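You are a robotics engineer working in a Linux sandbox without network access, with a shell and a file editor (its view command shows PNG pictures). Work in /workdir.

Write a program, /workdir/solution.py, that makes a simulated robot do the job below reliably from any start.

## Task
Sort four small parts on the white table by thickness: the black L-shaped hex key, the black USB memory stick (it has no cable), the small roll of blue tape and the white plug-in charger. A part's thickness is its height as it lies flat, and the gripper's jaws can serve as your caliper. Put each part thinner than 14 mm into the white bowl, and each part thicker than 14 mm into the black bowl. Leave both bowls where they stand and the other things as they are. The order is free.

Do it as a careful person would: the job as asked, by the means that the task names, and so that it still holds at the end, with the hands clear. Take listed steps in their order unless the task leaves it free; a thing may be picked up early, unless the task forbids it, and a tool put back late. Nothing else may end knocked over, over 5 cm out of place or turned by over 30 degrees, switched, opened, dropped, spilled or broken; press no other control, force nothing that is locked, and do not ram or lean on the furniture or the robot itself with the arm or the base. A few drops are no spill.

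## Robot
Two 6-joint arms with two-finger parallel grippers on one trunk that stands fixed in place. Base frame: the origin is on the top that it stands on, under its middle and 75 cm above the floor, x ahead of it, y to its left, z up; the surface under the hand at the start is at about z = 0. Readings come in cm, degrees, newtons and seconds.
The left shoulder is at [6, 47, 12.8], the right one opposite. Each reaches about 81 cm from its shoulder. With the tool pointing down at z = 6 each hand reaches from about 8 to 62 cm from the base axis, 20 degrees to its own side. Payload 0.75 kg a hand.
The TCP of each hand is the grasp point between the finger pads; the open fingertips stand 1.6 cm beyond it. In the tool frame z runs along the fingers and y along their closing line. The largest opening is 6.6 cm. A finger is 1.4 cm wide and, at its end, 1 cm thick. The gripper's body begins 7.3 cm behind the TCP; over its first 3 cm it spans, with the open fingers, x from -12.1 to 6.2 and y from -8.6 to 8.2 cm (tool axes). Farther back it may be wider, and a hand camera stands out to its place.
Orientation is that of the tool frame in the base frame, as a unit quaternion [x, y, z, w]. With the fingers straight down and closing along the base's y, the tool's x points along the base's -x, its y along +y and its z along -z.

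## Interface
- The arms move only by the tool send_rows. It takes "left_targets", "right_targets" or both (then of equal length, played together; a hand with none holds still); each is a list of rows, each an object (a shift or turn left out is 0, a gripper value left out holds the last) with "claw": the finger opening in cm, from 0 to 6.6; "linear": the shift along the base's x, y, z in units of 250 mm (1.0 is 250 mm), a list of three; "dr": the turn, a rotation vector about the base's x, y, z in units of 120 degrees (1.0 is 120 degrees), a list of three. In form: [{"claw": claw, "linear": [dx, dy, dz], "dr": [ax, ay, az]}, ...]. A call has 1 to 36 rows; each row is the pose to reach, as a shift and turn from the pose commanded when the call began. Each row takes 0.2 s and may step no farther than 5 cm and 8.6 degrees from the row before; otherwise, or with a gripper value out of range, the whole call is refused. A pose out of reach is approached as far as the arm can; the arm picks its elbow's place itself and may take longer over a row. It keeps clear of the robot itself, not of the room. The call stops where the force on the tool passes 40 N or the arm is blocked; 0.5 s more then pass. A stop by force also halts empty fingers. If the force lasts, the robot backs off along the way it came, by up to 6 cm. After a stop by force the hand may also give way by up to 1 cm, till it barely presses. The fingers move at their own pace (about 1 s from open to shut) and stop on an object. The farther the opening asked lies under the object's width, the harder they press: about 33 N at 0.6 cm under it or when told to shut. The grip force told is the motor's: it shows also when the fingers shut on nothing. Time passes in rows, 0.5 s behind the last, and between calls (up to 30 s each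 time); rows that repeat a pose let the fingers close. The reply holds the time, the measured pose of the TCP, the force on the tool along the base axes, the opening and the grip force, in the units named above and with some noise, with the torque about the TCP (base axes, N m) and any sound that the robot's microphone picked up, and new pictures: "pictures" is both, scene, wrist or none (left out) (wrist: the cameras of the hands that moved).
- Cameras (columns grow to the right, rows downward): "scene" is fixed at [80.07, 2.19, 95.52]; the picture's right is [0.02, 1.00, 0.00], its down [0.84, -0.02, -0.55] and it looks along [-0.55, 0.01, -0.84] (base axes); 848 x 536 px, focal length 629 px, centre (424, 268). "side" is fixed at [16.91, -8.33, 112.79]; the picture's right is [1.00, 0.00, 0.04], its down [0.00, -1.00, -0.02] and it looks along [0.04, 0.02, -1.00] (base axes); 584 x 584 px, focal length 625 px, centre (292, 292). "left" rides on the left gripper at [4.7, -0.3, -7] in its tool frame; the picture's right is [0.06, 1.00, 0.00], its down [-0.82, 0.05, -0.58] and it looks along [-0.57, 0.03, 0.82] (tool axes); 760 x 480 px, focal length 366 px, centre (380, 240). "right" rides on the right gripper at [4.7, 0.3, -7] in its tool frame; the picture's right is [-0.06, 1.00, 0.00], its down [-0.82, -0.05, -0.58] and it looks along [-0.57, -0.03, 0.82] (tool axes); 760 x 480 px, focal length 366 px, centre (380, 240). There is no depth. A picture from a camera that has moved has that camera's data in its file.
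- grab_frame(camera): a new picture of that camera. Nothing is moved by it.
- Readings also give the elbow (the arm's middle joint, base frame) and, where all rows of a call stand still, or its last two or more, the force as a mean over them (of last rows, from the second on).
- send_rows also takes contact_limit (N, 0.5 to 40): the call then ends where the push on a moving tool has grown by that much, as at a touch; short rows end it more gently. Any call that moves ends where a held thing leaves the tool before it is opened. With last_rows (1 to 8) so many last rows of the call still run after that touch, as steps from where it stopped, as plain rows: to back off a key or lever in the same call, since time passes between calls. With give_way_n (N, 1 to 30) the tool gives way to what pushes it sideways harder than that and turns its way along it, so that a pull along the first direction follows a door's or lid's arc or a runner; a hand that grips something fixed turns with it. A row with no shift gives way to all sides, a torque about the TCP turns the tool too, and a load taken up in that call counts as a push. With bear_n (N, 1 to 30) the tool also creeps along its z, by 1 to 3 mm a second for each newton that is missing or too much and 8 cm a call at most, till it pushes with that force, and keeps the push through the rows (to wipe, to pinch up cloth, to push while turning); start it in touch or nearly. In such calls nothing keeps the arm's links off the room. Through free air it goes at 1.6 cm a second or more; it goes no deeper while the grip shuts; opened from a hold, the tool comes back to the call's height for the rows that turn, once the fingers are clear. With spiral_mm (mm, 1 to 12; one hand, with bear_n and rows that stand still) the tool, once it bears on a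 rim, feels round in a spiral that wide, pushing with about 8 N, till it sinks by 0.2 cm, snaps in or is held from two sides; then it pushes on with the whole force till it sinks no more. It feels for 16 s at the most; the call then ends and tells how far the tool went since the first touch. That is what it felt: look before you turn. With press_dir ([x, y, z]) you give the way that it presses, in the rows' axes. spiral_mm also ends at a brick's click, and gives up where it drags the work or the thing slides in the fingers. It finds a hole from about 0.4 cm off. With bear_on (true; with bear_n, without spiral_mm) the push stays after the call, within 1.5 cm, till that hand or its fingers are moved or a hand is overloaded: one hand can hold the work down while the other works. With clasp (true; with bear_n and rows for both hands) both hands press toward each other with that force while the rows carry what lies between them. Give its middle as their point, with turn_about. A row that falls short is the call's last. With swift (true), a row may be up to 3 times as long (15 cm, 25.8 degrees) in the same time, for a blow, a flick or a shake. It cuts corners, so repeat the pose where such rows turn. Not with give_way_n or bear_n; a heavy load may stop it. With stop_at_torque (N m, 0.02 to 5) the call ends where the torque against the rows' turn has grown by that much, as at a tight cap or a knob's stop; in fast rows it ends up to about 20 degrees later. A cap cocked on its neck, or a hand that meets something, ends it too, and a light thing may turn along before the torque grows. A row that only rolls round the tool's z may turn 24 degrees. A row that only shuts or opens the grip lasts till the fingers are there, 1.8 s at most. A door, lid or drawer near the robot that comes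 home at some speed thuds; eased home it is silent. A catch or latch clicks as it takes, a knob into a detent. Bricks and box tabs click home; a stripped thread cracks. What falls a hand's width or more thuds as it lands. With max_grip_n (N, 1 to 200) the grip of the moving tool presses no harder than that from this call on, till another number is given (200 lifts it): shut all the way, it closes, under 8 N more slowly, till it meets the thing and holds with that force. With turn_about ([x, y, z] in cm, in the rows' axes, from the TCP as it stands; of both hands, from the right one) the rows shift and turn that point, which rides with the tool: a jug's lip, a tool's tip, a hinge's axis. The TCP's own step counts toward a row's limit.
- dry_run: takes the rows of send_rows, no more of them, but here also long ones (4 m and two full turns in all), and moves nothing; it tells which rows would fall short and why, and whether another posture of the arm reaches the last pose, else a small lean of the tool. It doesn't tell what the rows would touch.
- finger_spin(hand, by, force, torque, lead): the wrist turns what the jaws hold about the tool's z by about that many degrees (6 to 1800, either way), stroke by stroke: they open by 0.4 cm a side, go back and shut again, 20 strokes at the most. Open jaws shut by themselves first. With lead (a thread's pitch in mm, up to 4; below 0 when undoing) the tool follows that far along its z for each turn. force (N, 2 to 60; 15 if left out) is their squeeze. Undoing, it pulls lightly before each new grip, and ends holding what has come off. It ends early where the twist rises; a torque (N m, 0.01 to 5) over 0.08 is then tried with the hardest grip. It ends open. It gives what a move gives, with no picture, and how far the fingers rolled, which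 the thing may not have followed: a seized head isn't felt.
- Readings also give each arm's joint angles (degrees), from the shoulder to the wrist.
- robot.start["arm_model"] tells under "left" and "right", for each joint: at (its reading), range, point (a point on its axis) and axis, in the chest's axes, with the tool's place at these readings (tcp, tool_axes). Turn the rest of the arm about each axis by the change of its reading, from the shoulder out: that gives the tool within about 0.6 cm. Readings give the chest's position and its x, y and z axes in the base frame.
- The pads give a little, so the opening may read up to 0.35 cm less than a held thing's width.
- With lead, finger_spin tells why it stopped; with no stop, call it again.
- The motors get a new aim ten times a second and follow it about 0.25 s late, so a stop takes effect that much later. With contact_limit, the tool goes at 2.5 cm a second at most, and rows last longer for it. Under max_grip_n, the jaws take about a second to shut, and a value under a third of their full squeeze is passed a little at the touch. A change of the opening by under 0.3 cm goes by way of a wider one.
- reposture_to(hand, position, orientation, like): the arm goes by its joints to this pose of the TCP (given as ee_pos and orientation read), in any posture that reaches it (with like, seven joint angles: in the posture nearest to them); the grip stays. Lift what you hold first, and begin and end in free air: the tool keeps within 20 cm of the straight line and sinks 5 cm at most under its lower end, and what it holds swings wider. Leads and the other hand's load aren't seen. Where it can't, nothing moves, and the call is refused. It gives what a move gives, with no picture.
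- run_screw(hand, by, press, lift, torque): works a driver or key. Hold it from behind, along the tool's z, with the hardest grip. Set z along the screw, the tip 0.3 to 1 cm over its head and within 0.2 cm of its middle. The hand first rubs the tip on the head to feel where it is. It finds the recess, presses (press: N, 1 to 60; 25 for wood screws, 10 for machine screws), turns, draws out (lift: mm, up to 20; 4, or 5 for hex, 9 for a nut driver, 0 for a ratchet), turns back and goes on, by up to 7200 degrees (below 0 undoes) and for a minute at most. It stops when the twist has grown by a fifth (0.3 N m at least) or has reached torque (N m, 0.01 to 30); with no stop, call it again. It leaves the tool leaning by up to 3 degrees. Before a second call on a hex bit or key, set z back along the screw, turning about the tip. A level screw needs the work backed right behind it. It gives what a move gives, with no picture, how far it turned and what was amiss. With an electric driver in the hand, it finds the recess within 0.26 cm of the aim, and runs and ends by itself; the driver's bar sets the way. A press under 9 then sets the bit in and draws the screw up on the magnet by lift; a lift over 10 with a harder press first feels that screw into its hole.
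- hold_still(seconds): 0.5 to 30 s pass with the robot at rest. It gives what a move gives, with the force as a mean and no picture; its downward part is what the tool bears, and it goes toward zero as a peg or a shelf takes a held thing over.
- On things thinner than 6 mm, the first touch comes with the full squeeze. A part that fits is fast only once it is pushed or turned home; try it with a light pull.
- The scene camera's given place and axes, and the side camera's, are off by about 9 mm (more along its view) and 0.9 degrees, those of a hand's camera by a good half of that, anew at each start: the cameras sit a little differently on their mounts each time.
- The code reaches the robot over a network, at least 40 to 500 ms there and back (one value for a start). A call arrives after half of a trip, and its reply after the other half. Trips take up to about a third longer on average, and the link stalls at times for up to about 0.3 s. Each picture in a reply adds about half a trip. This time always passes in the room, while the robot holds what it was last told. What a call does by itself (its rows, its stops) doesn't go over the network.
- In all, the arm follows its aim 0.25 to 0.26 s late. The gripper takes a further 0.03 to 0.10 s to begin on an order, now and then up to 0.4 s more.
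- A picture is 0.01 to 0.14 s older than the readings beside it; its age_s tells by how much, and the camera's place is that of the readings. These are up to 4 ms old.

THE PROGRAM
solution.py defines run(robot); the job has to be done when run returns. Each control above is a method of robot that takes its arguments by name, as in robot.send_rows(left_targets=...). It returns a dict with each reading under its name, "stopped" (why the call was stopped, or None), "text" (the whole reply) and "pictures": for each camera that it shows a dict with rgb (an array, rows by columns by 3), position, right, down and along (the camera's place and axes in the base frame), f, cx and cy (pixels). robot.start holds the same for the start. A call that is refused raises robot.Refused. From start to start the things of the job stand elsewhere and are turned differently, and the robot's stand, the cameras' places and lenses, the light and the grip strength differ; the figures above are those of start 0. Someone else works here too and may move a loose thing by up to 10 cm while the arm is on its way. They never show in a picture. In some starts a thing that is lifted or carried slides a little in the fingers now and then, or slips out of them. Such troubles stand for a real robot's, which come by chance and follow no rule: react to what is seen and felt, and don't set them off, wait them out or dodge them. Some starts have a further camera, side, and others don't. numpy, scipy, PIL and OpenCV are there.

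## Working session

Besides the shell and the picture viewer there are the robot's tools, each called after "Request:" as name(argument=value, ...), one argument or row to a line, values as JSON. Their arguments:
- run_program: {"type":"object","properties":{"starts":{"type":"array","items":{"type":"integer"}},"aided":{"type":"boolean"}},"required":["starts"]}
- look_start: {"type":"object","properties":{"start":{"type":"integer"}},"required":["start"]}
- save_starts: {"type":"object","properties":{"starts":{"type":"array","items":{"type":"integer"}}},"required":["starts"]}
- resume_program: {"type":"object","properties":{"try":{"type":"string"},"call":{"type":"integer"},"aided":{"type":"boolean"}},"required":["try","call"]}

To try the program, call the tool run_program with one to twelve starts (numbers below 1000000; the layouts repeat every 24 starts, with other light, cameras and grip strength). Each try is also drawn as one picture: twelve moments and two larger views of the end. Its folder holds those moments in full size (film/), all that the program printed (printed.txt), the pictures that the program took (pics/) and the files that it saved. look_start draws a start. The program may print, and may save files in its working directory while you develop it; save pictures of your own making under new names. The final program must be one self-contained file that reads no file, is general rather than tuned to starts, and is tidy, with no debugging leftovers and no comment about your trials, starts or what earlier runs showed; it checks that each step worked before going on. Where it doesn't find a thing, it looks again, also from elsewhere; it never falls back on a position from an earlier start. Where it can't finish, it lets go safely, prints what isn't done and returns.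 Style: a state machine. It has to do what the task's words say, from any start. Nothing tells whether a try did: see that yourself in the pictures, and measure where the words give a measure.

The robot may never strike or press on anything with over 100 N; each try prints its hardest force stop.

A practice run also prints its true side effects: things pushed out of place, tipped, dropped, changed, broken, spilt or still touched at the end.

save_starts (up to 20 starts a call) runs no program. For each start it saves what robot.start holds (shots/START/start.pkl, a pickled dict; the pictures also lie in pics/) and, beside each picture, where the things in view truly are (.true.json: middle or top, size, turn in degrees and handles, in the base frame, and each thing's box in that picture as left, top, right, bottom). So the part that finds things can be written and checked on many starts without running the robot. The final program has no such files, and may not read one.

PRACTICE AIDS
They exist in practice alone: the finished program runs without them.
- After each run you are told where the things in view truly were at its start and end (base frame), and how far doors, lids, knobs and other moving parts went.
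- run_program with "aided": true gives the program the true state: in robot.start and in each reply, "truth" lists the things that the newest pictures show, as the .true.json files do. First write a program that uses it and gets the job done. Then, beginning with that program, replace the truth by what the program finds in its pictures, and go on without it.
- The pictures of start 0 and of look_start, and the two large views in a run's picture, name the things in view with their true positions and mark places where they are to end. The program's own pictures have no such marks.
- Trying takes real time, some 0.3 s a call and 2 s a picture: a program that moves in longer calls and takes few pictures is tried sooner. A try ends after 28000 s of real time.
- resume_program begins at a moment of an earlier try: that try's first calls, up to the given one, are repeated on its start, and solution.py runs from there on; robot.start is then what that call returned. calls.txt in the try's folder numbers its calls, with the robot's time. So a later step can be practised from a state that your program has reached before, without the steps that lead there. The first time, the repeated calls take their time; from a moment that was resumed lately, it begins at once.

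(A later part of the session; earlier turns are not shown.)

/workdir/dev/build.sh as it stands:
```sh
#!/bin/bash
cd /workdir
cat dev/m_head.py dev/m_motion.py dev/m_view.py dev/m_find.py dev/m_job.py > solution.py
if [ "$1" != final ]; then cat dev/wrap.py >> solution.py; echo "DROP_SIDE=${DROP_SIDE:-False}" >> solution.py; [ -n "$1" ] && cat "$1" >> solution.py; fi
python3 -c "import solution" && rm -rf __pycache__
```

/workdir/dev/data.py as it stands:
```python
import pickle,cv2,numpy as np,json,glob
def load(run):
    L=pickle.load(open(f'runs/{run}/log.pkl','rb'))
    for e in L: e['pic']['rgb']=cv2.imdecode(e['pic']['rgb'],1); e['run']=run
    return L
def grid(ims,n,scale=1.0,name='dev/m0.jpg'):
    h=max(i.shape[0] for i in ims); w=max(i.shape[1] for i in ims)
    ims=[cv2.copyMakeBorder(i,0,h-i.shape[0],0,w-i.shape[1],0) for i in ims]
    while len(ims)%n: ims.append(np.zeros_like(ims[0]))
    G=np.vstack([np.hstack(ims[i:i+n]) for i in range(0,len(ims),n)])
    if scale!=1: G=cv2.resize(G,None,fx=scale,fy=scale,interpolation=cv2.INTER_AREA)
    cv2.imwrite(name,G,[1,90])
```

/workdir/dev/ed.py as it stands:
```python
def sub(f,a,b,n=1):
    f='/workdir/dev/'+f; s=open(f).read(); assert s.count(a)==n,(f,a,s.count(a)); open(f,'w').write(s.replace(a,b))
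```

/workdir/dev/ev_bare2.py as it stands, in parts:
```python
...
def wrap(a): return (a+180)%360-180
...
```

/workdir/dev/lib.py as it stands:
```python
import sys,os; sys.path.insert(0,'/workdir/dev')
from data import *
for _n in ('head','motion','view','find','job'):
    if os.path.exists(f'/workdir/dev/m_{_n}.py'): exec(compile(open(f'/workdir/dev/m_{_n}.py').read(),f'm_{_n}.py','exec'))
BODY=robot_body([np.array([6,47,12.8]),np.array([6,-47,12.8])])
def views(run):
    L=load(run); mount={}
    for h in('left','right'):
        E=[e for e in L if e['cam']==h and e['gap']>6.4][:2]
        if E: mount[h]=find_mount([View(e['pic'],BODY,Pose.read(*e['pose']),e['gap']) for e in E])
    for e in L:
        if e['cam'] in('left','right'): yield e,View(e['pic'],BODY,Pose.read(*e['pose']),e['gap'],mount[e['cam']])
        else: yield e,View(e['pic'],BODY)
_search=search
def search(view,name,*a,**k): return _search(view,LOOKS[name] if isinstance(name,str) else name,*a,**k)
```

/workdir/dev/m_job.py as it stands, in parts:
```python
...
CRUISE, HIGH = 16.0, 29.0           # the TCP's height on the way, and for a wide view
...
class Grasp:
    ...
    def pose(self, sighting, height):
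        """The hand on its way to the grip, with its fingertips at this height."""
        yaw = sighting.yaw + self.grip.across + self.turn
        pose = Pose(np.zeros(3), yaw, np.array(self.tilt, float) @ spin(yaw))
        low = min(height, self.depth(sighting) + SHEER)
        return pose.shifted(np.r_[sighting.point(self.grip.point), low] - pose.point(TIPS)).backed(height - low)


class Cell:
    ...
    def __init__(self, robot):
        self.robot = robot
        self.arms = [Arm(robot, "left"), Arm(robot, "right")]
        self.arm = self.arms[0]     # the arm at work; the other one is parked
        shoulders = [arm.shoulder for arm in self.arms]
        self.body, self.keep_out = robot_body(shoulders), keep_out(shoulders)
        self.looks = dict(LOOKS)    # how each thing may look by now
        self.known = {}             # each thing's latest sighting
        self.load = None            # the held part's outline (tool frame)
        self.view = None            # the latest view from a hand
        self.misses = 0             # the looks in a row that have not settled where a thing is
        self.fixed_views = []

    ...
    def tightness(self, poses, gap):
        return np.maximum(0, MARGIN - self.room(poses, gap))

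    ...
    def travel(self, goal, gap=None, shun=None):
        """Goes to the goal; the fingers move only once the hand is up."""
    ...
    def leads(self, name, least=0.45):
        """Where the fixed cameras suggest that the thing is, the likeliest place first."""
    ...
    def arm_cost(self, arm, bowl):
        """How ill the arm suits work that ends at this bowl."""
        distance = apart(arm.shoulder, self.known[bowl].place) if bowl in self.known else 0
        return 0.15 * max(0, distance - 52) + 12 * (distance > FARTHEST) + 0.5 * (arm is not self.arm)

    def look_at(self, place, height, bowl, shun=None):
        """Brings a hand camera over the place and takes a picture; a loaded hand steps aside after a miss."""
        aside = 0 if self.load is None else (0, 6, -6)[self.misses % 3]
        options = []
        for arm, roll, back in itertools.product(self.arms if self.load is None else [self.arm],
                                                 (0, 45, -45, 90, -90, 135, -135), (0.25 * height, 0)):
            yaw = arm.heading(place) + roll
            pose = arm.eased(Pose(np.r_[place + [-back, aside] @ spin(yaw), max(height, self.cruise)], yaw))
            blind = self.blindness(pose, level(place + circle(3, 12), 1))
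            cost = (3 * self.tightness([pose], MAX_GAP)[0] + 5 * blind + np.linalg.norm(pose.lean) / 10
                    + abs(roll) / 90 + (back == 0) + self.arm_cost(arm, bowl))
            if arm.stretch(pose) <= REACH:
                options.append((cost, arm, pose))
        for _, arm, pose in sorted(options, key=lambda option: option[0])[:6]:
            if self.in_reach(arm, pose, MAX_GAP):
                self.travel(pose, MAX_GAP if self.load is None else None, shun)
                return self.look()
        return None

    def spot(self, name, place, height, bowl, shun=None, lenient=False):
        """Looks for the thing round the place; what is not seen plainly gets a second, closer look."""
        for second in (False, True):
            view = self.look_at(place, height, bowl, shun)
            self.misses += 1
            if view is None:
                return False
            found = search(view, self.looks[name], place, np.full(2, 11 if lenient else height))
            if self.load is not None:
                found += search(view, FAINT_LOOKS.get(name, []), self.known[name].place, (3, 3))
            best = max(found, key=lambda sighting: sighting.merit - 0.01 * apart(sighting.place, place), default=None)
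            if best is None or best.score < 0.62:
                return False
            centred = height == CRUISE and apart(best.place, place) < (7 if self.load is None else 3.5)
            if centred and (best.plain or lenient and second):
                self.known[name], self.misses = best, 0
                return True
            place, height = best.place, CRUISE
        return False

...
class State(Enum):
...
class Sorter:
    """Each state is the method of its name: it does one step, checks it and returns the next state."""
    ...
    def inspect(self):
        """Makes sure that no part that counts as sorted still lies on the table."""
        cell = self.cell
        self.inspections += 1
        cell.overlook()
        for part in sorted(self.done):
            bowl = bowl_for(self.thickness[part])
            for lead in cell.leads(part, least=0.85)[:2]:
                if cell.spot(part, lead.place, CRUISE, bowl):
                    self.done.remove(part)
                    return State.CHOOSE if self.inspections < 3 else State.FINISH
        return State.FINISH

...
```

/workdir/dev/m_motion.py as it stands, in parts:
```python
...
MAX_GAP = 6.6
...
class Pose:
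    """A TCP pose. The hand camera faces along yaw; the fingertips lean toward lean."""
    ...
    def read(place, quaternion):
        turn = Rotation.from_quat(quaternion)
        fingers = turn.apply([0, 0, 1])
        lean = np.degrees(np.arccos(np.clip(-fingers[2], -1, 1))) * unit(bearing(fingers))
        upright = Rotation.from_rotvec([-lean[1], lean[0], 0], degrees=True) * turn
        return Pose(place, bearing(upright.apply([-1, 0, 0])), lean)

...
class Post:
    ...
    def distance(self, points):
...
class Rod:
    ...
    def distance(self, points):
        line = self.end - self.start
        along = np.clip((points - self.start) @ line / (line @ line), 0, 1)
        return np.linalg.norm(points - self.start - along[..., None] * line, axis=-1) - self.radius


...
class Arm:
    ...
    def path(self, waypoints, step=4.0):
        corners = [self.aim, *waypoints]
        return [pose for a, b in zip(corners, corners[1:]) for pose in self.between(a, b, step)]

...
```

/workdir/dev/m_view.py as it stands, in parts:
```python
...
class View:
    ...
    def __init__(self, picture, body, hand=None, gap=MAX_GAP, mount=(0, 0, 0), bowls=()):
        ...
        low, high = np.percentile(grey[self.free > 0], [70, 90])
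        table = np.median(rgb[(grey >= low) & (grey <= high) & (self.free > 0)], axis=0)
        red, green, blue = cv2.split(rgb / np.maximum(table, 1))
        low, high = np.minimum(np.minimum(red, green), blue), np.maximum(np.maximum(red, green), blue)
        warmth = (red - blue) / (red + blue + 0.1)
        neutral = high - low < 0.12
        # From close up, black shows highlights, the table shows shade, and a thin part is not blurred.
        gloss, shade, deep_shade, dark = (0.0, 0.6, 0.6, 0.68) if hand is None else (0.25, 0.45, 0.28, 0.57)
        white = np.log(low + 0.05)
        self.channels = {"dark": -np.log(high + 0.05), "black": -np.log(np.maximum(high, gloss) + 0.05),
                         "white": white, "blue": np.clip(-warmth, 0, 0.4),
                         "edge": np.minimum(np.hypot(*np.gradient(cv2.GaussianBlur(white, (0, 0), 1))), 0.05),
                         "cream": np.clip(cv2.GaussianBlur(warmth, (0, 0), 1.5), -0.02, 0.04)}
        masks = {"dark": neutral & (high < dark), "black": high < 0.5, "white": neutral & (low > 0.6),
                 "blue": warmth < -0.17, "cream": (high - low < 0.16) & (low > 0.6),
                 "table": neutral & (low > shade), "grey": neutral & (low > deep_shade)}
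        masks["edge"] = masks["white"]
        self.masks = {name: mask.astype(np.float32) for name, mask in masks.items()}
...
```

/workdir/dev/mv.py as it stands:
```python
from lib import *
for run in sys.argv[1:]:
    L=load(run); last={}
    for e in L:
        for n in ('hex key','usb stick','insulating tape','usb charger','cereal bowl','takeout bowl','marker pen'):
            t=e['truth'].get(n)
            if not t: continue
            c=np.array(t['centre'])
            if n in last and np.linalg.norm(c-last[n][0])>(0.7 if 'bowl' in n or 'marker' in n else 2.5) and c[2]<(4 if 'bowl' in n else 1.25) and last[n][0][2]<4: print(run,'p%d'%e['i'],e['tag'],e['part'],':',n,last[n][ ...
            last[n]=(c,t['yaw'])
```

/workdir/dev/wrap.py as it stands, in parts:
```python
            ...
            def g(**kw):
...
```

View /workdir/dev/m0.jpg

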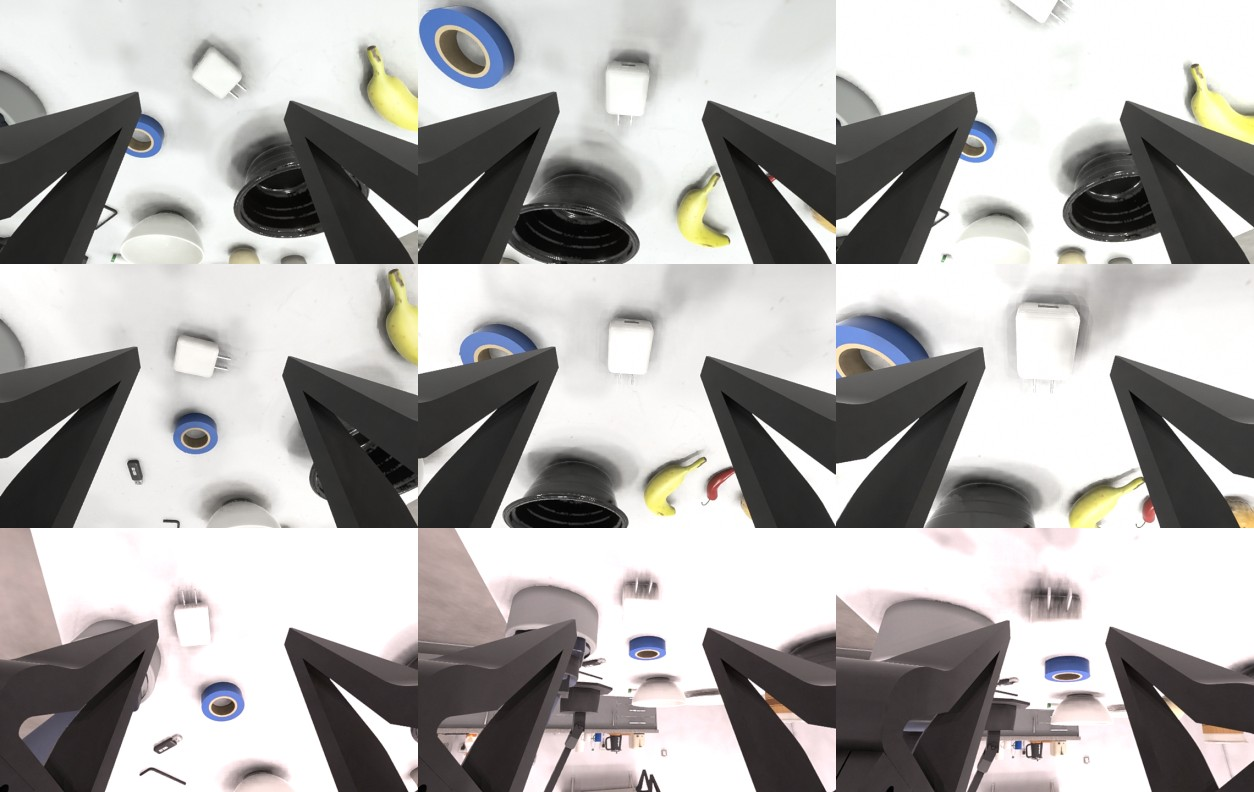

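```bash
cd /workdir; cat > /tmp/t17.py <<'E'
import sys; sys.path.insert(0,'dev')
from lib import *
for run,cam in (('023_start103','left'),('031_start128','right'),('030_start128','right'),('031_start130','left')):
    L=load(run); print(run)
    for e in [e for e in L if e['cam']==cam][:22]:
        P=Pose.read(*e['pose']); g=e['pic']['rgb'].mean(2)
        print('  ',e['i'],e['tag'][:5],P.place.round().tolist(),'yaw %.0f'%P.yaw,'gap %.1f'%e['gap'],'sat %.2f mean %.0f p80 %.0f finger %.0f'%((e['pic']['rgb'].min(2)>=250).mean(),g.mean(),np.percentile(g,80),np.median(g[400:,130:170])),[k for k in e['pic'] if k not in('rgb','position','right','down','along','f','cx','cy')] if e['i']<2 else '')
E
OMP_NUM_THREADS=1 python3 /tmp/t17.py
```

```text
023_start103
   0 surve [30.0, 47.0, 29.0] yaw 0 gap 6.6 sat 0.41 mean 172 p80 255 finger 52 ['age_s']
   5 surve [36.0, 10.0, 17.0] yaw -51 gap 6.6 sat 0.35 mean 142 p80 255 finger 60 
   6 find [20.0, 20.0, 16.0] yaw -63 gap 6.6 sat 0.02 mean 163 p80 243 finger 56 
   7 appro [19.0, 18.0, 12.0] yaw -8 gap 6.6 sat 0.03 mean 154 p80 239 finger 54 
   8 appro [22.0, 18.0, 8.0] yaw -10 gap 5.8 sat 0.12 mean 158 p80 242 finger 38 
   9 find [20.0, 21.0, 16.0] yaw -61 gap 6.6 sat 0.51 mean 179 p80 255 finger 67 
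   10 find [15.0, 28.0, 16.0] yaw -66 gap 6.6 sat 0.10 mean 173 p80 249 finger 57 
   11 appro [14.0, 25.0, 12.0] yaw -0 gap 6.6 sat 0.12 mean 170 p80 245 finger 52 
   12 appro [16.0, 25.0, 8.0] yaw -3 gap 5.8 sat 0.17 mean 174 p80 249 finger 40 
   13 feel_ [16.0, 24.0, 8.0] yaw -2 gap 5.7 sat 0.28 mean 178 p80 254 finger 42 
   14 carry [36.0, 12.0, 17.0] yaw -49 gap 3.5 sat 0.21 mean 143 p80 252 finger 34 
   15 confi [36.0, 12.0, 15.0] yaw -49 gap 6.6 sat 0.29 mean 140 p80 254 finger 57 
   16 find [15.0, 7.0, 16.0] yaw -77 gap 6.6 sat 0.08 mean 153 p80 243 finger 54 
   17 appro [18.0, 8.0, 12.0] yaw -70 gap 6.6 sat 0.07 mean 161 p80 242 finger 53 
   18 appro [19.0, 6.0, 7.0] yaw -70 gap 3.7 sat 0.01 mean 144 p80 231 finger 35 
   19 feel_ [19.0, 6.0, 7.0] yaw -70 gap 3.6 sat 0.00 mean 140 p80 227 finger 34 
   20 carry [36.0, 12.0, 16.0] yaw -49 gap 1.4 sat 0.21 mean 125 p80 253 finger 44 
   21 confi [37.0, 12.0, 15.0] yaw -49 gap 6.6 sat 0.11 mean 133 p80 247 finger 55 
031_start128
   1 surve [30.0, -47.0, 28.0] yaw -0 gap 6.6 sat 0.19 mean 158 p80 253 finger 52 ['age_s']
   4 surve [35.0, -19.0, 16.0] yaw 45 gap 6.6 sat 0.46 mean 185 p80 255 finger 59 
   18 find [12.0, -19.0, 16.0] yaw 78 gap 6.6 sat 0.54 mean 187 p80 255 finger 57 
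   19 appro [10.0, -14.0, 10.0] yaw 11 gap 6.6 sat 0.54 mean 189 p80 255 finger 62 
   20 appro [12.0, -14.0, 5.0] yaw 10 gap 4.1 sat 0.37 mean 174 p80 255 finger 43 
   21 feel_ [12.0, -14.0, 5.0] yaw 10 gap 4.1 sat 0.43 mean 176 p80 255 finger 45 
   22 carry [34.0, -18.0, 16.0] yaw 46 gap 1.7 sat 0.22 mean 150 p80 253 finger 104 
   23 confi [35.0, -17.0, 15.0] yaw 46 gap 6.6 sat 0.38 mean 183 p80 255 finger 59 
   24 find [23.0, -36.0, 16.0] yaw 33 gap 6.6 sat 0.56 mean 192 p80 255 finger 62 
   25 find [23.0, -35.0, 16.0] yaw 36 gap 6.6 sat 0.58 mean 193 p80 255 finger 65 
   26 find [21.0, -37.0, 29.0] yaw 34 gap 6.6 sat 0.49 mean 188 p80 255 finger 63 
   29 find [23.0, -36.0, 16.0] yaw 33 gap 6.6 sat 0.58 mean 194 p80 255 finger 66 
   30 find [14.0, -40.0, 16.0] yaw 42 gap 6.6 sat 0.52 mean 186 p80 255 finger 65 
   31 find [22.0, -35.0, 16.0] yaw 36 gap 6.6 sat 0.54 mean 191 p80 255 finger 61 
   32 find [17.0, -40.0, 16.0] yaw 33 gap 6.6 sat 0.53 mean 190 p80 255 finger 65 
   33 find [23.0, -35.0, 16.0] yaw 36 gap 6.6 sat 0.59 mean 194 p80 255 finger 67 
   35 find [23.0, -36.0, 16.0] yaw 33 gap 6.6 sat 0.54 mean 192 p80 255 finger 62 
   36 find [23.0, -35.0, 16.0] yaw 36 gap 6.6 sat 0.57 mean 193 p80 255 finger 63 
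   37 find [30.0, -25.0, 16.0] yaw 43 gap 6.6 sat 0.54 mean 188 p80 255 finger 63 
   38 find [40.0, -26.0, 16.0] yaw 80 gap 6.6 sat 0.50 mean 189 p80 255 finger 62 
   39 find [26.0, -18.0, 15.0] yaw 55 gap 6.6 sat 0.55 mean 188 p80 255 finger 63 
   40 find [48.0, -18.0, 16.0] yaw 129 gap 6.6 sat 0.48 mean 184 p80 255 finger 64 
030_start128
   1 surve [30.0, -47.0, 28.0] yaw -0 gap 6.6 sat 0.18 mean 158 p80 253 finger 52 ['age_s']
   4 surve [35.0, -19.0, 16.0] yaw 45 gap 6.6 sat 0.42 mean 183 p80 255 finger 57 
   21 find [12.0, -19.0, 16.0] yaw 78 gap 6.6 sat 0.55 mean 187 p80 255 finger 58 
   22 appro [10.0, -14.0, 10.0] yaw 11 gap 6.6 sat 0.54 mean 189 p80 255 finger 62 
   23 appro [12.0, -14.0, 5.0] yaw 11 gap 4.1 sat 0.44 mean 176 p80 255 finger 46 
   24 feel_ [12.0, -14.0, 5.0] yaw 10 gap 4.2 sat 0.48 mean 178 p80 255 finger 47 
   25 seize [34.0, -18.0, 16.0] yaw 46 gap 1.7 sat 0.22 mean 150 p80 253 finger 104 
   26 seize [36.0, -4.0, 16.0] yaw 55 gap 1.7 sat 0.37 mean 149 p80 255 finger 114 
   29 seize [35.0, -18.0, 15.0] yaw 45 gap 1.7 sat 0.40 mean 157 p80 255 finger 122 
   30 confi [35.0, -17.0, 15.0] yaw 46 gap 6.6 sat 0.36 mean 180 p80 255 finger 57 
   31 find [21.0, -12.0, 15.0] yaw 66 gap 6.6 sat 0.30 mean 176 p80 254 finger 56 
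   32 find [26.0, -11.0, 16.0] yaw 12 gap 6.6 sat 0.51 mean 182 p80 255 finger 56 
   33 appro [24.0, -9.0, 10.0] yaw -15 gap 6.6 sat 0.26 mean 173 p80 254 finger 60 
   34 appro [28.0, -10.0, 5.0] yaw -23 gap 4.1 sat 0.28 mean 171 p80 254 finger 53 
   35 find [25.0, -12.0, 15.0] yaw 12 gap 6.6 sat 0.54 mean 186 p80 255 finger 61 
   36 appro [27.0, -10.0, 9.0] yaw 168 gap 6.6 sat 0.31 mean 182 p80 254 finger 63 
   37 appro [28.0, -11.0, 9.0] yaw 154 gap 6.6 sat 0.49 mean 194 p80 255 finger 65 
   38 find [23.0, -36.0, 16.0] yaw 34 gap 6.6 sat 0.61 mean 196 p80 255 finger 69 
   41 find [23.0, -36.0, 16.0] yaw 33 gap 6.6 sat 0.55 mean 192 p80 255 finger 63 
   42 find [23.0, -35.0, 16.0] yaw 36 gap 6.6 sat 0.58 mean 193 p80 255 finger 64 
   43 find [14.0, -40.0, 16.0] yaw 42 gap 6.6 sat 0.39 mean 182 p80 255 finger 60 
   44 find [22.0, -35.0, 16.0] yaw 36 gap 6.6 sat 0.57 mean 192 p80 255 finger 63 
031_start130
   0 surve [30.0, 47.0, 28.0] yaw 0 gap 6.6 sat 0.00 mean 136 p80 210 finger 22 ['age_s']
   5 surve [42.0, 6.0, 16.0] yaw -49 gap 6.6 sat 0.00 mean 119 p80 223 finger 31 
   6 find [9.0, 10.0, 15.0] yaw -85 gap 6.6 sat 0.00 mean 152 p80 224 finger 28 
   7 appro [5.0, 15.0, 11.0] yaw -75 gap 6.6 sat 0.00 mean 144 p80 232 finger 30 
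   8 appro [7.0, 11.0, 6.0] yaw -76 gap 5.0 sat 0.00 mean 136 p80 218 finger 44 
   9 feel_ [8.0, 10.0, 6.0] yaw -75 gap 4.9 sat 0.00 mean 136 p80 220 finger 45 
   10 carry [41.0, 5.0, 16.0] yaw -50 gap 3.5 sat 0.00 mean 108 p80 214 finger 32 
   11 confi [42.0, 5.0, 13.0] yaw -49 gap 6.6 sat 0.00 mean 110 p80 216 finger 31 
   12 find [14.0, -2.0, 14.0] yaw -80 gap 6.6 sat 0.00 mean 137 p80 210 finger 23 
   13 appro [15.0, -3.0, 10.0] yaw -70 gap 6.6 sat 0.00 mean 155 p80 227 finger 26 
   14 appro [16.0, -5.0, 6.0] yaw -70 gap 3.6 sat 0.00 mean 131 p80 216 finger 36 
   15 feel_ [16.0, -5.0, 5.0] yaw -70 gap 3.6 sat 0.00 mean 130 p80 216 finger 36 
   16 carry [42.0, 5.0, 13.0] yaw -50 gap 1.4 sat 0.00 mean 118 p80 242 finger 37 
   17 confi [42.0, 5.0, 14.0] yaw -49 gap 6.6 sat 0.00 mean 115 p80 226 finger 33 
   31 inspe [-0.0, 38.0, 16.0] yaw -14 gap 6.6 sat 0.00 mean 115 p80 210 finger 20 
   32 inspe [17.0, 47.0, 16.0] yaw 1 gap 6.6 sat 0.00 mean 152 p80 221 finger 24 
```

```bash
cd /workdir/dev; python3 - <<'E'
from ed import sub
sub('m_view.py','''        white = np.log(low + 0.05)
''','''        dark += 0.3 * np.mean(grey[self.free > 0] > 250)     # an overexposed table is brighter than it reads
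        white = np.log(low + 0.05)
''')
sub('m_job.py','''        self.misses = 0             # the looks in a row that have not settled where a thing is
''','''        self.tried = []             # the poses of the looks that have not yet settled where a thing is
''')
sub('m_job.py','''        """Brings a hand camera over the place and takes a picture; a loaded hand steps aside after a miss."""
        aside = 0 if self.load is None else (0, 6, -6)[self.misses % 3]
''','''        """Brings a hand camera over the place, in a pose not yet tried, and takes a picture there."""
        aside = 0 if self.load is None else (0, 6, -6)[len(self.tried) % 3]     # to see past the load
''')
sub('m_job.py','''            cost = (3 * self.tightness([pose], MAX_GAP)[0] + 5 * blind + np.linalg.norm(pose.lean) / 10
                    + abs(roll) / 90 + (back == 0) + self.arm_cost(arm, bowl))
''','''            repeats = sum(np.linalg.norm(pose.place - other.place) < 5 and abs(wrap(yaw - other.yaw)) < 30
                          for other in self.tried)
            cost = (3 * self.tightness([pose], MAX_GAP)[0] + 5 * blind + np.linalg.norm(pose.lean) / 10
                    + abs(roll) / 90 + (back == 0) + 1.2 * repeats + self.arm_cost(arm, bowl))
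''')
sub('m_job.py','''                self.travel(pose, MAX_GAP if self.load is None else None, shun)
''','''                self.tried.append(pose)
                self.travel(pose, MAX_GAP if self.load is None else None, shun)
''')
sub('m_job.py','''            self.misses += 1
''','')
sub('m_job.py','''                self.known[name], self.misses = best, 0
''','''                self.known[name], self.tried = best, []
''')
sub('m_job.py','''            for lead in cell.leads(part, least=0.85)[:2]:
                if cell.spot(part, lead.place, CRUISE, bowl):
''','''            for lead in cell.leads(part, least=0.85)[:2]:
                if distance(lead.outline, cell.body).min() > 1.5 and cell.spot(part, lead.place, CRUISE, bowl):
''')
E
./build.sh; cd ..; export OMP_NUM_THREADS=1; python3 dev/ev_gain.py '(0,1.1,1.2,1.3)' 'hex key,USB stick'; python3 dev/ev_fixed.py 0 40 'hex key,USB stick'
```

```text
('USB stick', 'approach') 47 [0.99 1.  ] ok47 off0 | [0.98 1.  ] ok46 off0 | [0.99 1.  ] ok46 off0 | [0.97 1.  ] ok47 off0
('USB stick', 'find') 24 [1. 1.] ok24 off0 | [0.99 1.  ] ok24 off0 | [1. 1.] ok24 off0 | [0.96 1.  ] ok23 off0
('hex key', 'approach') 46 [0.99 1.  ] ok46 off0 | [0.99 1.  ] ok46 off1 | [0.99 1.  ] ok46 off1 | [0.99 1.  ] ok46 off1
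('hex key', 'find') 25 [0.98 1.  ] ok25 off0 | [0.98 1.  ] ok25 off0 | [0.98 0.99] ok25 off0 | [0.97 0.99] ok25 off0
128.98451733589172
hex key true [0.51 0.99 1.   1.  ] false [0.53 0.57 0.72 0.95] err [1.  2.4 4.5]
    [(27, 'scene', 0.51, 0.95, [14.0, -21.0])]
USB stick true [0.91 0.96 0.98 1.  ] false [0.36 0.71 0.85 0.98] err [1.  2.5 4.9]
    [(23, 'scene', 1.0, 0.98, [2.0, 37.0])]
```

```bash
cd /workdir/dev; cat x_drop.py x_tight.py; ./build.sh dev/x_drop.py
```

```text
# drop harness: lets parts fall from the carrying height, to see how they land and how the program recovers
import random as _rd
_seize=Sorter.seize
def _seize2(self):
    r=_seize(self)
    n=self.__dict__.setdefault('drops',Counter()); n[self.part]+=1
    if n[self.part]<=DROPS.get(self.part,0):
        a=self.arm; rnd=_rd.Random(int(1000*a.pose.place[0])+n[self.part])
        p=a.eased(a.aim.at_least(rnd.uniform(8,16)))
        tip=rnd.uniform(0,TIP)*unit(rnd.uniform(0,360))
        q=a.eased(Pose(p.place+np.r_[3*unit(bearing(np.array([22,-5])-p.place[:2])),0],p.yaw,p.lean+tip))
        try:
            a.move(p); a.move(q); a.set_gap(a.gap+2.0); a.move(p)
        except Setback as e: print('harness',e)
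        raise Setback('dropped by the harness')
    return r
Sorter.seize=_seize2
DROPS={'charger':2,'tape':2,'USB stick':2,'hex key':1}; TIP=40; MAX_ATTEMPTS=6

# tight harness: each part is first dragged up to the mast or an arm's base, then sorted as usual
import random as _rd
_find=Sorter.find
def _find2(self):
    global DRAG_COST
    n=self.__dict__.setdefault('placed',set()); cell=self.cell
    if self.part not in n:
        n.add(self.part)
        cell.find(self.part,self.bowl); real=self.sighting
        rnd=_rd.Random(int(1000*real.place[0]))
        posts=[(np.zeros(2),4.9)]+[(a.shoulder[:2],10.0) for a in cell.arms]
        c,r=min(posts,key=lambda p:apart(p[0],real.place)-p[1])
        for d in np.arange(rnd.uniform(0.5,2.5)+(r>5)*.7,6,0.7):
            target=c+(r+d)*unit(bearing(real.place-c))
            cell.known[self.part]=Sighting(real.look,target,real.yaw); DRAG_COST=-30
            try: g=cell.plan_grasp(self.part,self.bowl,[])
            except Setback: g=None
            cell.known[self.part]=real; DRAG_COST=7
            if g and g.drags: break
        if g is None or clearance([g.pose(real,real.look.height)],hand_points(2.3),cell.bowls)[0]<1.5 or not cell.in_reach(g.arm,g.pose(real,real.look.height),g.gap):
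            print('harness skips',self.part); return _find(self)
        try:
            self.grasp=g
            cell.travel(*cell.vantage(self.over_part(7.0),g.gap)); cell.follow(self.part,3.0)
            self.arm.move(self.arm.eased(self.over_part(6.5)),self.over_part(HOVER),gap=g.gap,step=1.2); cell.follow(self.part,1.5)
            self.arm.set_gap(0); self.arm.touch(self.on_top())
            self.arm.wipe(target-self.sighting.place)
        except Setback as e: print('harness',str(e)[:60])
        back=3*unit(bearing(target-c))
        try: self.arm.move(self.arm.aim.raised(3),self.arm.eased(self.arm.aim.shifted([*back,0]).at_least(CRUISE)),step=1.5)
        except Setback as e: print('harness',str(e)[:60])
        cell.known[self.part]=Sighting(real.look,target+5*unit(bearing(target-c)),real.yaw)
        print('harness put',self.part,'at',np.round(target,1),'d %.1f'%d,'angle %.0f'%wrap(real.yaw-bearing(target-c)))
    return _find(self)
Sorter.find=_find2
MAX_ATTEMPTS=4
_places=Cell.places_to_search
Cell.places_to_search=lambda self,name: itertools.islice(_places(self,name),7 if name in self.known else 0)
```

Request:
run_program(
  starts=[12,15,17,128],
  aided=true,
)

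```text
start 12: the program ran to its end; ended at 539 s after 457 calls; force stops 0; side effects: none; picture: runs/032_start12/film.png
truly, at the start (base frame, cm): usb stick middle [22.2, -12.9, 0.5], turned -62.0 degrees; cereal bowl middle [44.0, -15.2, 3.4], turned -3.0 degrees; usb charger middle [22.6, 10.5, 1.2], turned 15.0 degrees; takeout bowl middle [47.3, 10.2, 3.5], turned -165.0 degrees; insulating tape middle [27.0, -0.2, 1.0], turned -1.0 degrees; hex key middle [35.4, -29.5, 0.3], turned 111.0 degrees; marker pen middle [37.8, -38.0, 0.9], turned 0.0 degrees; banana middle [44.5, 24.2, 1.6]; onion middle [58.8, -20.0, 3.9], turned 10.0 degrees; chilli middle [40.9, 32.8, 0.9], turned 0.0 degrees; dinner plate middle [65.8, -40.0, 1.3], turned 0.0 degrees; paper cup middle [72.8, -18.0, 5.6], turned 0.0 degrees
truly, at the end (base frame, cm): usb stick middle [44.2, -14.9, 1.3], turned 40.0 degrees; cereal bowl middle [44.0, -15.2, 3.4], turned -3.0 degrees; usb charger middle [47.6, 9.5, 1.6], turned -41.0 degrees; takeout bowl middle [47.3, 10.2, 3.5], turned -165.0 degrees; insulating tape middle [47.3, 9.8, 3.8], turned -7.0 degrees; hex key middle [43.4, -14.3, 2.7], turned -138.0 degrees; potato middle [29.9, 55.9, 2.6], turned 70.0 degrees; raisin bagel middle [41.0, 44.3, 1.9]; marker pen middle [37.8, -38.0, 0.9], turned 0.0 degrees; chilli middle [40.9, 32.8, 0.9], turned 0.0 degrees; wide usb plug middle [24.6, 68.8, 0.3], turned -140.0 degrees; banana middle [44.5, 24.2, 1.6]
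truly, parts that move: clamp jaw slides from -27 (shut) to 30 (open) mm: -0.8 at the start, -0.8 to -0.8 on the way, -0.8 at the end; clamp release lever turns from 0 (shut) to 20 (open) degrees: -0 at the start, -0 to -0 on the way, -0 at the end
charger: 24 mm thick, for the black bowl
seize: dropped by the harness
seize: dropped by the harness
approach: the tape is no longer in sight
tape: 19 mm thick, for the black bowl
seize: dropped by the harness
seize: dropped by the harness
USB stick: 9 mm thick, for the white bowl
seize: dropped by the harness
seize: dropped by the harness
hex key: 4 mm thick, for the white bowl
seize: dropped by the harness
the hex key does not show in the white bowl
all four parts are sorted
cpu 39 pics 60

start 15: the program ran to its end; ended at 507 s after 444 calls; force stops 0; side effects: none; picture: runs/032_start15/film.png
truly, at the start (base frame, cm): usb stick middle [9.3, -11.8, 0.5], turned 120.0 degrees; cereal bowl middle [32.6, -14.0, 3.4], turned 0.0 degrees; usb charger middle [8.9, 20.0, 1.2], turned -94.0 degrees; takeout bowl middle [32.4, 8.4, 3.5], turned 45.0 degrees; insulating tape middle [10.7, 0.9, 1.0], turned -14.0 degrees; hex key middle [19.7, -17.7, 0.3], turned -121.0 degrees; banana middle [44.5, 24.2, 1.6]; onion middle [47.6, -20.0, 3.9], turned 10.0 degrees; chilli middle [40.9, 32.8, 0.9], turned 0.0 degrees; marker pen middle [26.6, -38.0, 0.9], turned 0.0 degrees; paper cup middle [61.6, -18.0, 5.6], turned 0.0 degrees; raisin bagel middle [41.0, 44.3, 1.9]; dinner plate middle [54.6, -40.0, 1.3], turned 0.0 degrees
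truly, at the end (base frame, cm): usb stick middle [32.8, -13.5, 1.3], turned 50.0 degrees; cereal bowl middle [32.6, -13.9, 3.4], turned 0.0 degrees; usb charger middle [32.7, 7.5, 1.6], turned -59.0 degrees; takeout bowl middle [32.4, 8.4, 3.5], turned 45.0 degrees; insulating tape middle [32.4, 8.4, 3.8], turned 60.0 degrees; hex key middle [32.6, -13.6, 3.0], turned -131.0 degrees; potato middle [29.9, 55.9, 2.6], turned 70.0 degrees; marker pen middle [26.6, -38.0, 0.9], turned 0.0 degrees; raisin bagel middle [41.0, 44.3, 1.9]; chilli middle [40.9, 32.8, 0.9], turned 0.0 degrees; wide usb plug middle [24.6, 68.8, 0.3], turned -140.0 degrees; dinner plate middle [54.6, -40.0, 1.3], turned 0.0 degrees; banana middle [44.5, 24.2, 1.6]; onion middle [47.6, -20.0, 3.9], turned 10.0 degrees
charger: 24 mm thick, for the black bowl
seize: dropped by the harness
seize: dropped by the harness
tape: 19 mm thick, for the black bowl
seize: dropped by the harness
seize: dropped by the harness
USB stick: 8 mm thick, for the white bowl
seize: dropped by the harness
seize: dropped by the harness
hex key: 4 mm thick, for the white bowl
seize: dropped by the harness
the hex key does not show in the white bowl
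all four parts are sorted
cpu 33 pics 54

start 17: the program ran to its end; ended at 664 s after 449 calls; force stops 0; side effects: none; picture: runs/032_start17/film.png
truly, at the start (base frame, cm): usb stick middle [10.0, -9.2, 0.5], turned -39.0 degrees; cereal bowl middle [36.2, -16.4, 3.4], turned -88.0 degrees; usb charger middle [13.5, 22.1, 1.2], turned 180.0 degrees; takeout bowl middle [40.9, 8.2, 3.5], turned -120.0 degrees; insulating tape middle [10.1, 4.5, 1.0], turned -175.0 degrees; hex key middle [20.5, -18.5, 0.3], turned 11.0 degrees; banana middle [44.5, 24.2, 1.6]; onion middle [49.9, -20.0, 3.9], turned 10.0 degrees; chilli middle [40.9, 32.8, 0.9], turned 0.0 degrees; marker pen middle [28.9, -38.0, 0.9], turned 0.0 degrees; paper cup middle [63.9, -18.0, 5.6], turned 0.0 degrees; raisin bagel middle [41.0, 44.3, 1.9]; dinner plate middle [56.9, -40.0, 1.3], turned 0.0 degrees
truly, at the end (base frame, cm): usb stick middle [35.6, -16.4, 1.3], turned -133.0 degrees; cereal bowl middle [36.2, -16.4, 3.4], turned -88.0 degrees; usb charger middle [40.5, 7.9, 1.6], turned 133.0 degrees; takeout bowl middle [40.9, 8.2, 3.5], turned -120.0 degrees; insulating tape middle [40.9, 7.8, 3.8], turned -144.0 degrees; hex key middle [35.2, -16.5, 2.9], turned 37.0 degrees; potato middle [29.9, 55.9, 2.6], turned 70.0 degrees; marker pen middle [28.9, -38.0, 0.9], turned 0.0 degrees; raisin bagel middle [41.0, 44.3, 1.9]; chilli middle [40.9, 32.8, 0.9], turned 0.0 degrees; wide usb plug middle [24.6, 68.8, 0.3], turned -140.0 degrees; banana middle [44.5, 24.2, 1.6]; dinner plate middle [56.9, -40.0, 1.3], turned 0.0 degrees; onion middle [49.9, -20.0, 3.9], turned 10.0 degrees
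charger: 24 mm thick, for the black bowl
seize: dropped by the harness
seize: dropped by the harness
tape: 19 mm thick, for the black bowl
seize: dropped by the harness
seize: dropped by the harness
USB stick: 9 mm thick, for the white bowl
seize: dropped by the harness
seize: dropped by the harness
hex key: 5 mm thick, for the white bowl
seize: dropped by the harness
the hex key does not show in the white bowl
all four parts are sorted
cpu 41 pics 58

start 128: the program ran to its end; ended at 533 s after 457 calls; force stops 0; side effects: none; picture: runs/032_start128/film.png
truly, at the start (base frame, cm): usb stick middle [12.3, -14.6, 0.5], turned -167.0 degrees; cereal bowl middle [37.8, -15.2, 3.4], turned -178.0 degrees; usb charger middle [21.2, 6.3, 1.2], turned -76.0 degrees; takeout bowl middle [38.8, 8.6, 3.5], turned 2.0 degrees; insulating tape middle [12.2, -6.3, 1.0], turned -10.0 degrees; hex key middle [25.8, -35.1, 0.3], turned 169.0 degrees; banana middle [44.5, 24.2, 1.6]; marker pen middle [32.0, -41.5, 0.9], turned 0.0 degrees; onion middle [53.0, -23.5, 3.9], turned 10.0 degrees; chilli middle [40.9, 32.8, 0.9], turned 0.0 degrees
truly, at the end (base frame, cm): usb stick middle [37.4, -15.0, 1.3], turned -124.0 degrees; cereal bowl middle [37.8, -15.2, 3.4], turned -178.0 degrees; usb charger middle [39.5, 8.8, 3.5], turned 130.0 degrees; takeout bowl middle [38.8, 8.6, 3.5], turned 2.0 degrees; insulating tape middle [39.1, 9.0, 1.4], turned -35.0 degrees; hex key middle [38.7, -15.5, 2.6], turned -132.0 degrees; marker pen middle [32.3, -41.6, 0.9], turned 3.0 degrees; raisin bagel middle [41.0, 44.3, 1.9]; chilli middle [40.9, 32.8, 0.9], turned 0.0 degrees; banana middle [44.5, 24.2, 1.6]; dinner plate middle [60.0, -43.5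, 1.3], turned 0.0 degrees; onion middle [53.0, -23.5, 3.9], turned 10.0 degrees
approach: the charger is no longer in sight
charger: 23 mm thick, for the black bowl
seize: dropped by the harness
seize: dropped by the harness
tape: 19 mm thick, for the black bowl
seize: dropped by the harness
seize: dropped by the harness
USB stick: 8 mm thick, for the white bowl
seize: dropped by the harness
seize: dropped by the harness
hex key: 5 mm thick, for the white bowl
seize: dropped by the harness
all four parts are sorted
cpu 36 pics 58
```

```bash
cd /workdir; OMP_NUM_THREADS=1 python3 dev/mv.py 032_start12 032_start128 | grep approach; for r in 032_start12 032_start128; do grep -v '^      #' runs/$r/trace.txt | grep -B5 -A8 'no longer' | cut -c1-130; done
cat > dev/x_set.py <<'E'

# set-down harness: the first carry of each part fails as if the bowl could not be seen
_carry=Sorter.carry
def _carry2(self):
    n=self.__dict__.setdefault('sets',Counter()); n[self.part]+=1
    return State.SET_DOWN if n[self.part]==1 else _carry(self)
Sorter.carry=_carry2
E
cat dev/x_tight.py dev/x_set.py > dev/x_both.py; DROP_SIDE=True dev/build.sh dev/x_both.py
```

```text
032_start12 p22 approach tape : insulating tape [27.  -0.2] -1 -> [29.6 -7. ] 1
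032_start128 p8 approach charger : usb charger [21.2  6.3] -76 -> [20.8 15.8] -75
    p20 wrist black bowl: 
APPROACH tape #140 t170
    p21 track blue: [1.00 s1.00 d[0.1, 0.1]]
    p22 track blue: [0.00 s0.77 d[0.5, 0.6]]
    p22 wrist tape: [L0 1.00 s0.68 e[-0.5, -1.1]] [L0 0.33 s0.68 e[-1.4, 0.3]]
  SETBACK the tape is no longer in sight
RECOVER tape #145 t174
CHOOSE tape #147 t178
FIND tape #147 t178
    p23 wrist tape: [L0 1.00 s1.00 e[-0.8, -1.3]]
    p24 wrist tape: [L0 1.00 s1.00 e[-0.7, -0.9]]
    p24 wrist white bowl: [L0 0.90 s0.60 e[-0.2, -2.3]] [L1 0.81 s0.58 e[-0.7, -1.3]]
    p24 wrist black bowl: 
APPROACH tape #153 t181
    p6 wrist black bowl: [L0 0.64 s0.23 e[-0.0, -0.3]] [L0 0.34 s0.29 e[-1.8, 0.9]]
APPROACH charger #17 t28
    p7 track white: [1.00 s1.00 d[-0.3, -0.1]]
    p8 track white: [0.26 s1.00 d[1.1, -1.5]]
    p8 wrist charger: [L0 0.43 s1.00 e[7.0, -6.0]] [L0 0.39 s0.71 e[12.9, -22.1]]
  SETBACK the charger is no longer in sight
RECOVER charger #22 t33
CHOOSE charger #24 t36
FIND charger #24 t36
    p9 wrist charger: [L0 1.00 s0.48 e[0.4, -0.4]] [L0 0.44 s0.95 e[-3.6, -25.7]]
    p10 wrist charger: [L0 1.00 s1.00 e[0.8, -0.2]] [L0 0.48 s0.74 e[13.8, 6.4]]
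    p10 wrist black bowl: [L0 0.87 s0.50 e[1.8, -0.3]] [L0 0.87 s0.50 e[1.8, -0.3]]
APPROACH charger #30 t40
    p11 track white: [1.00 s1.00 d[-0.3, -0.0]]
```

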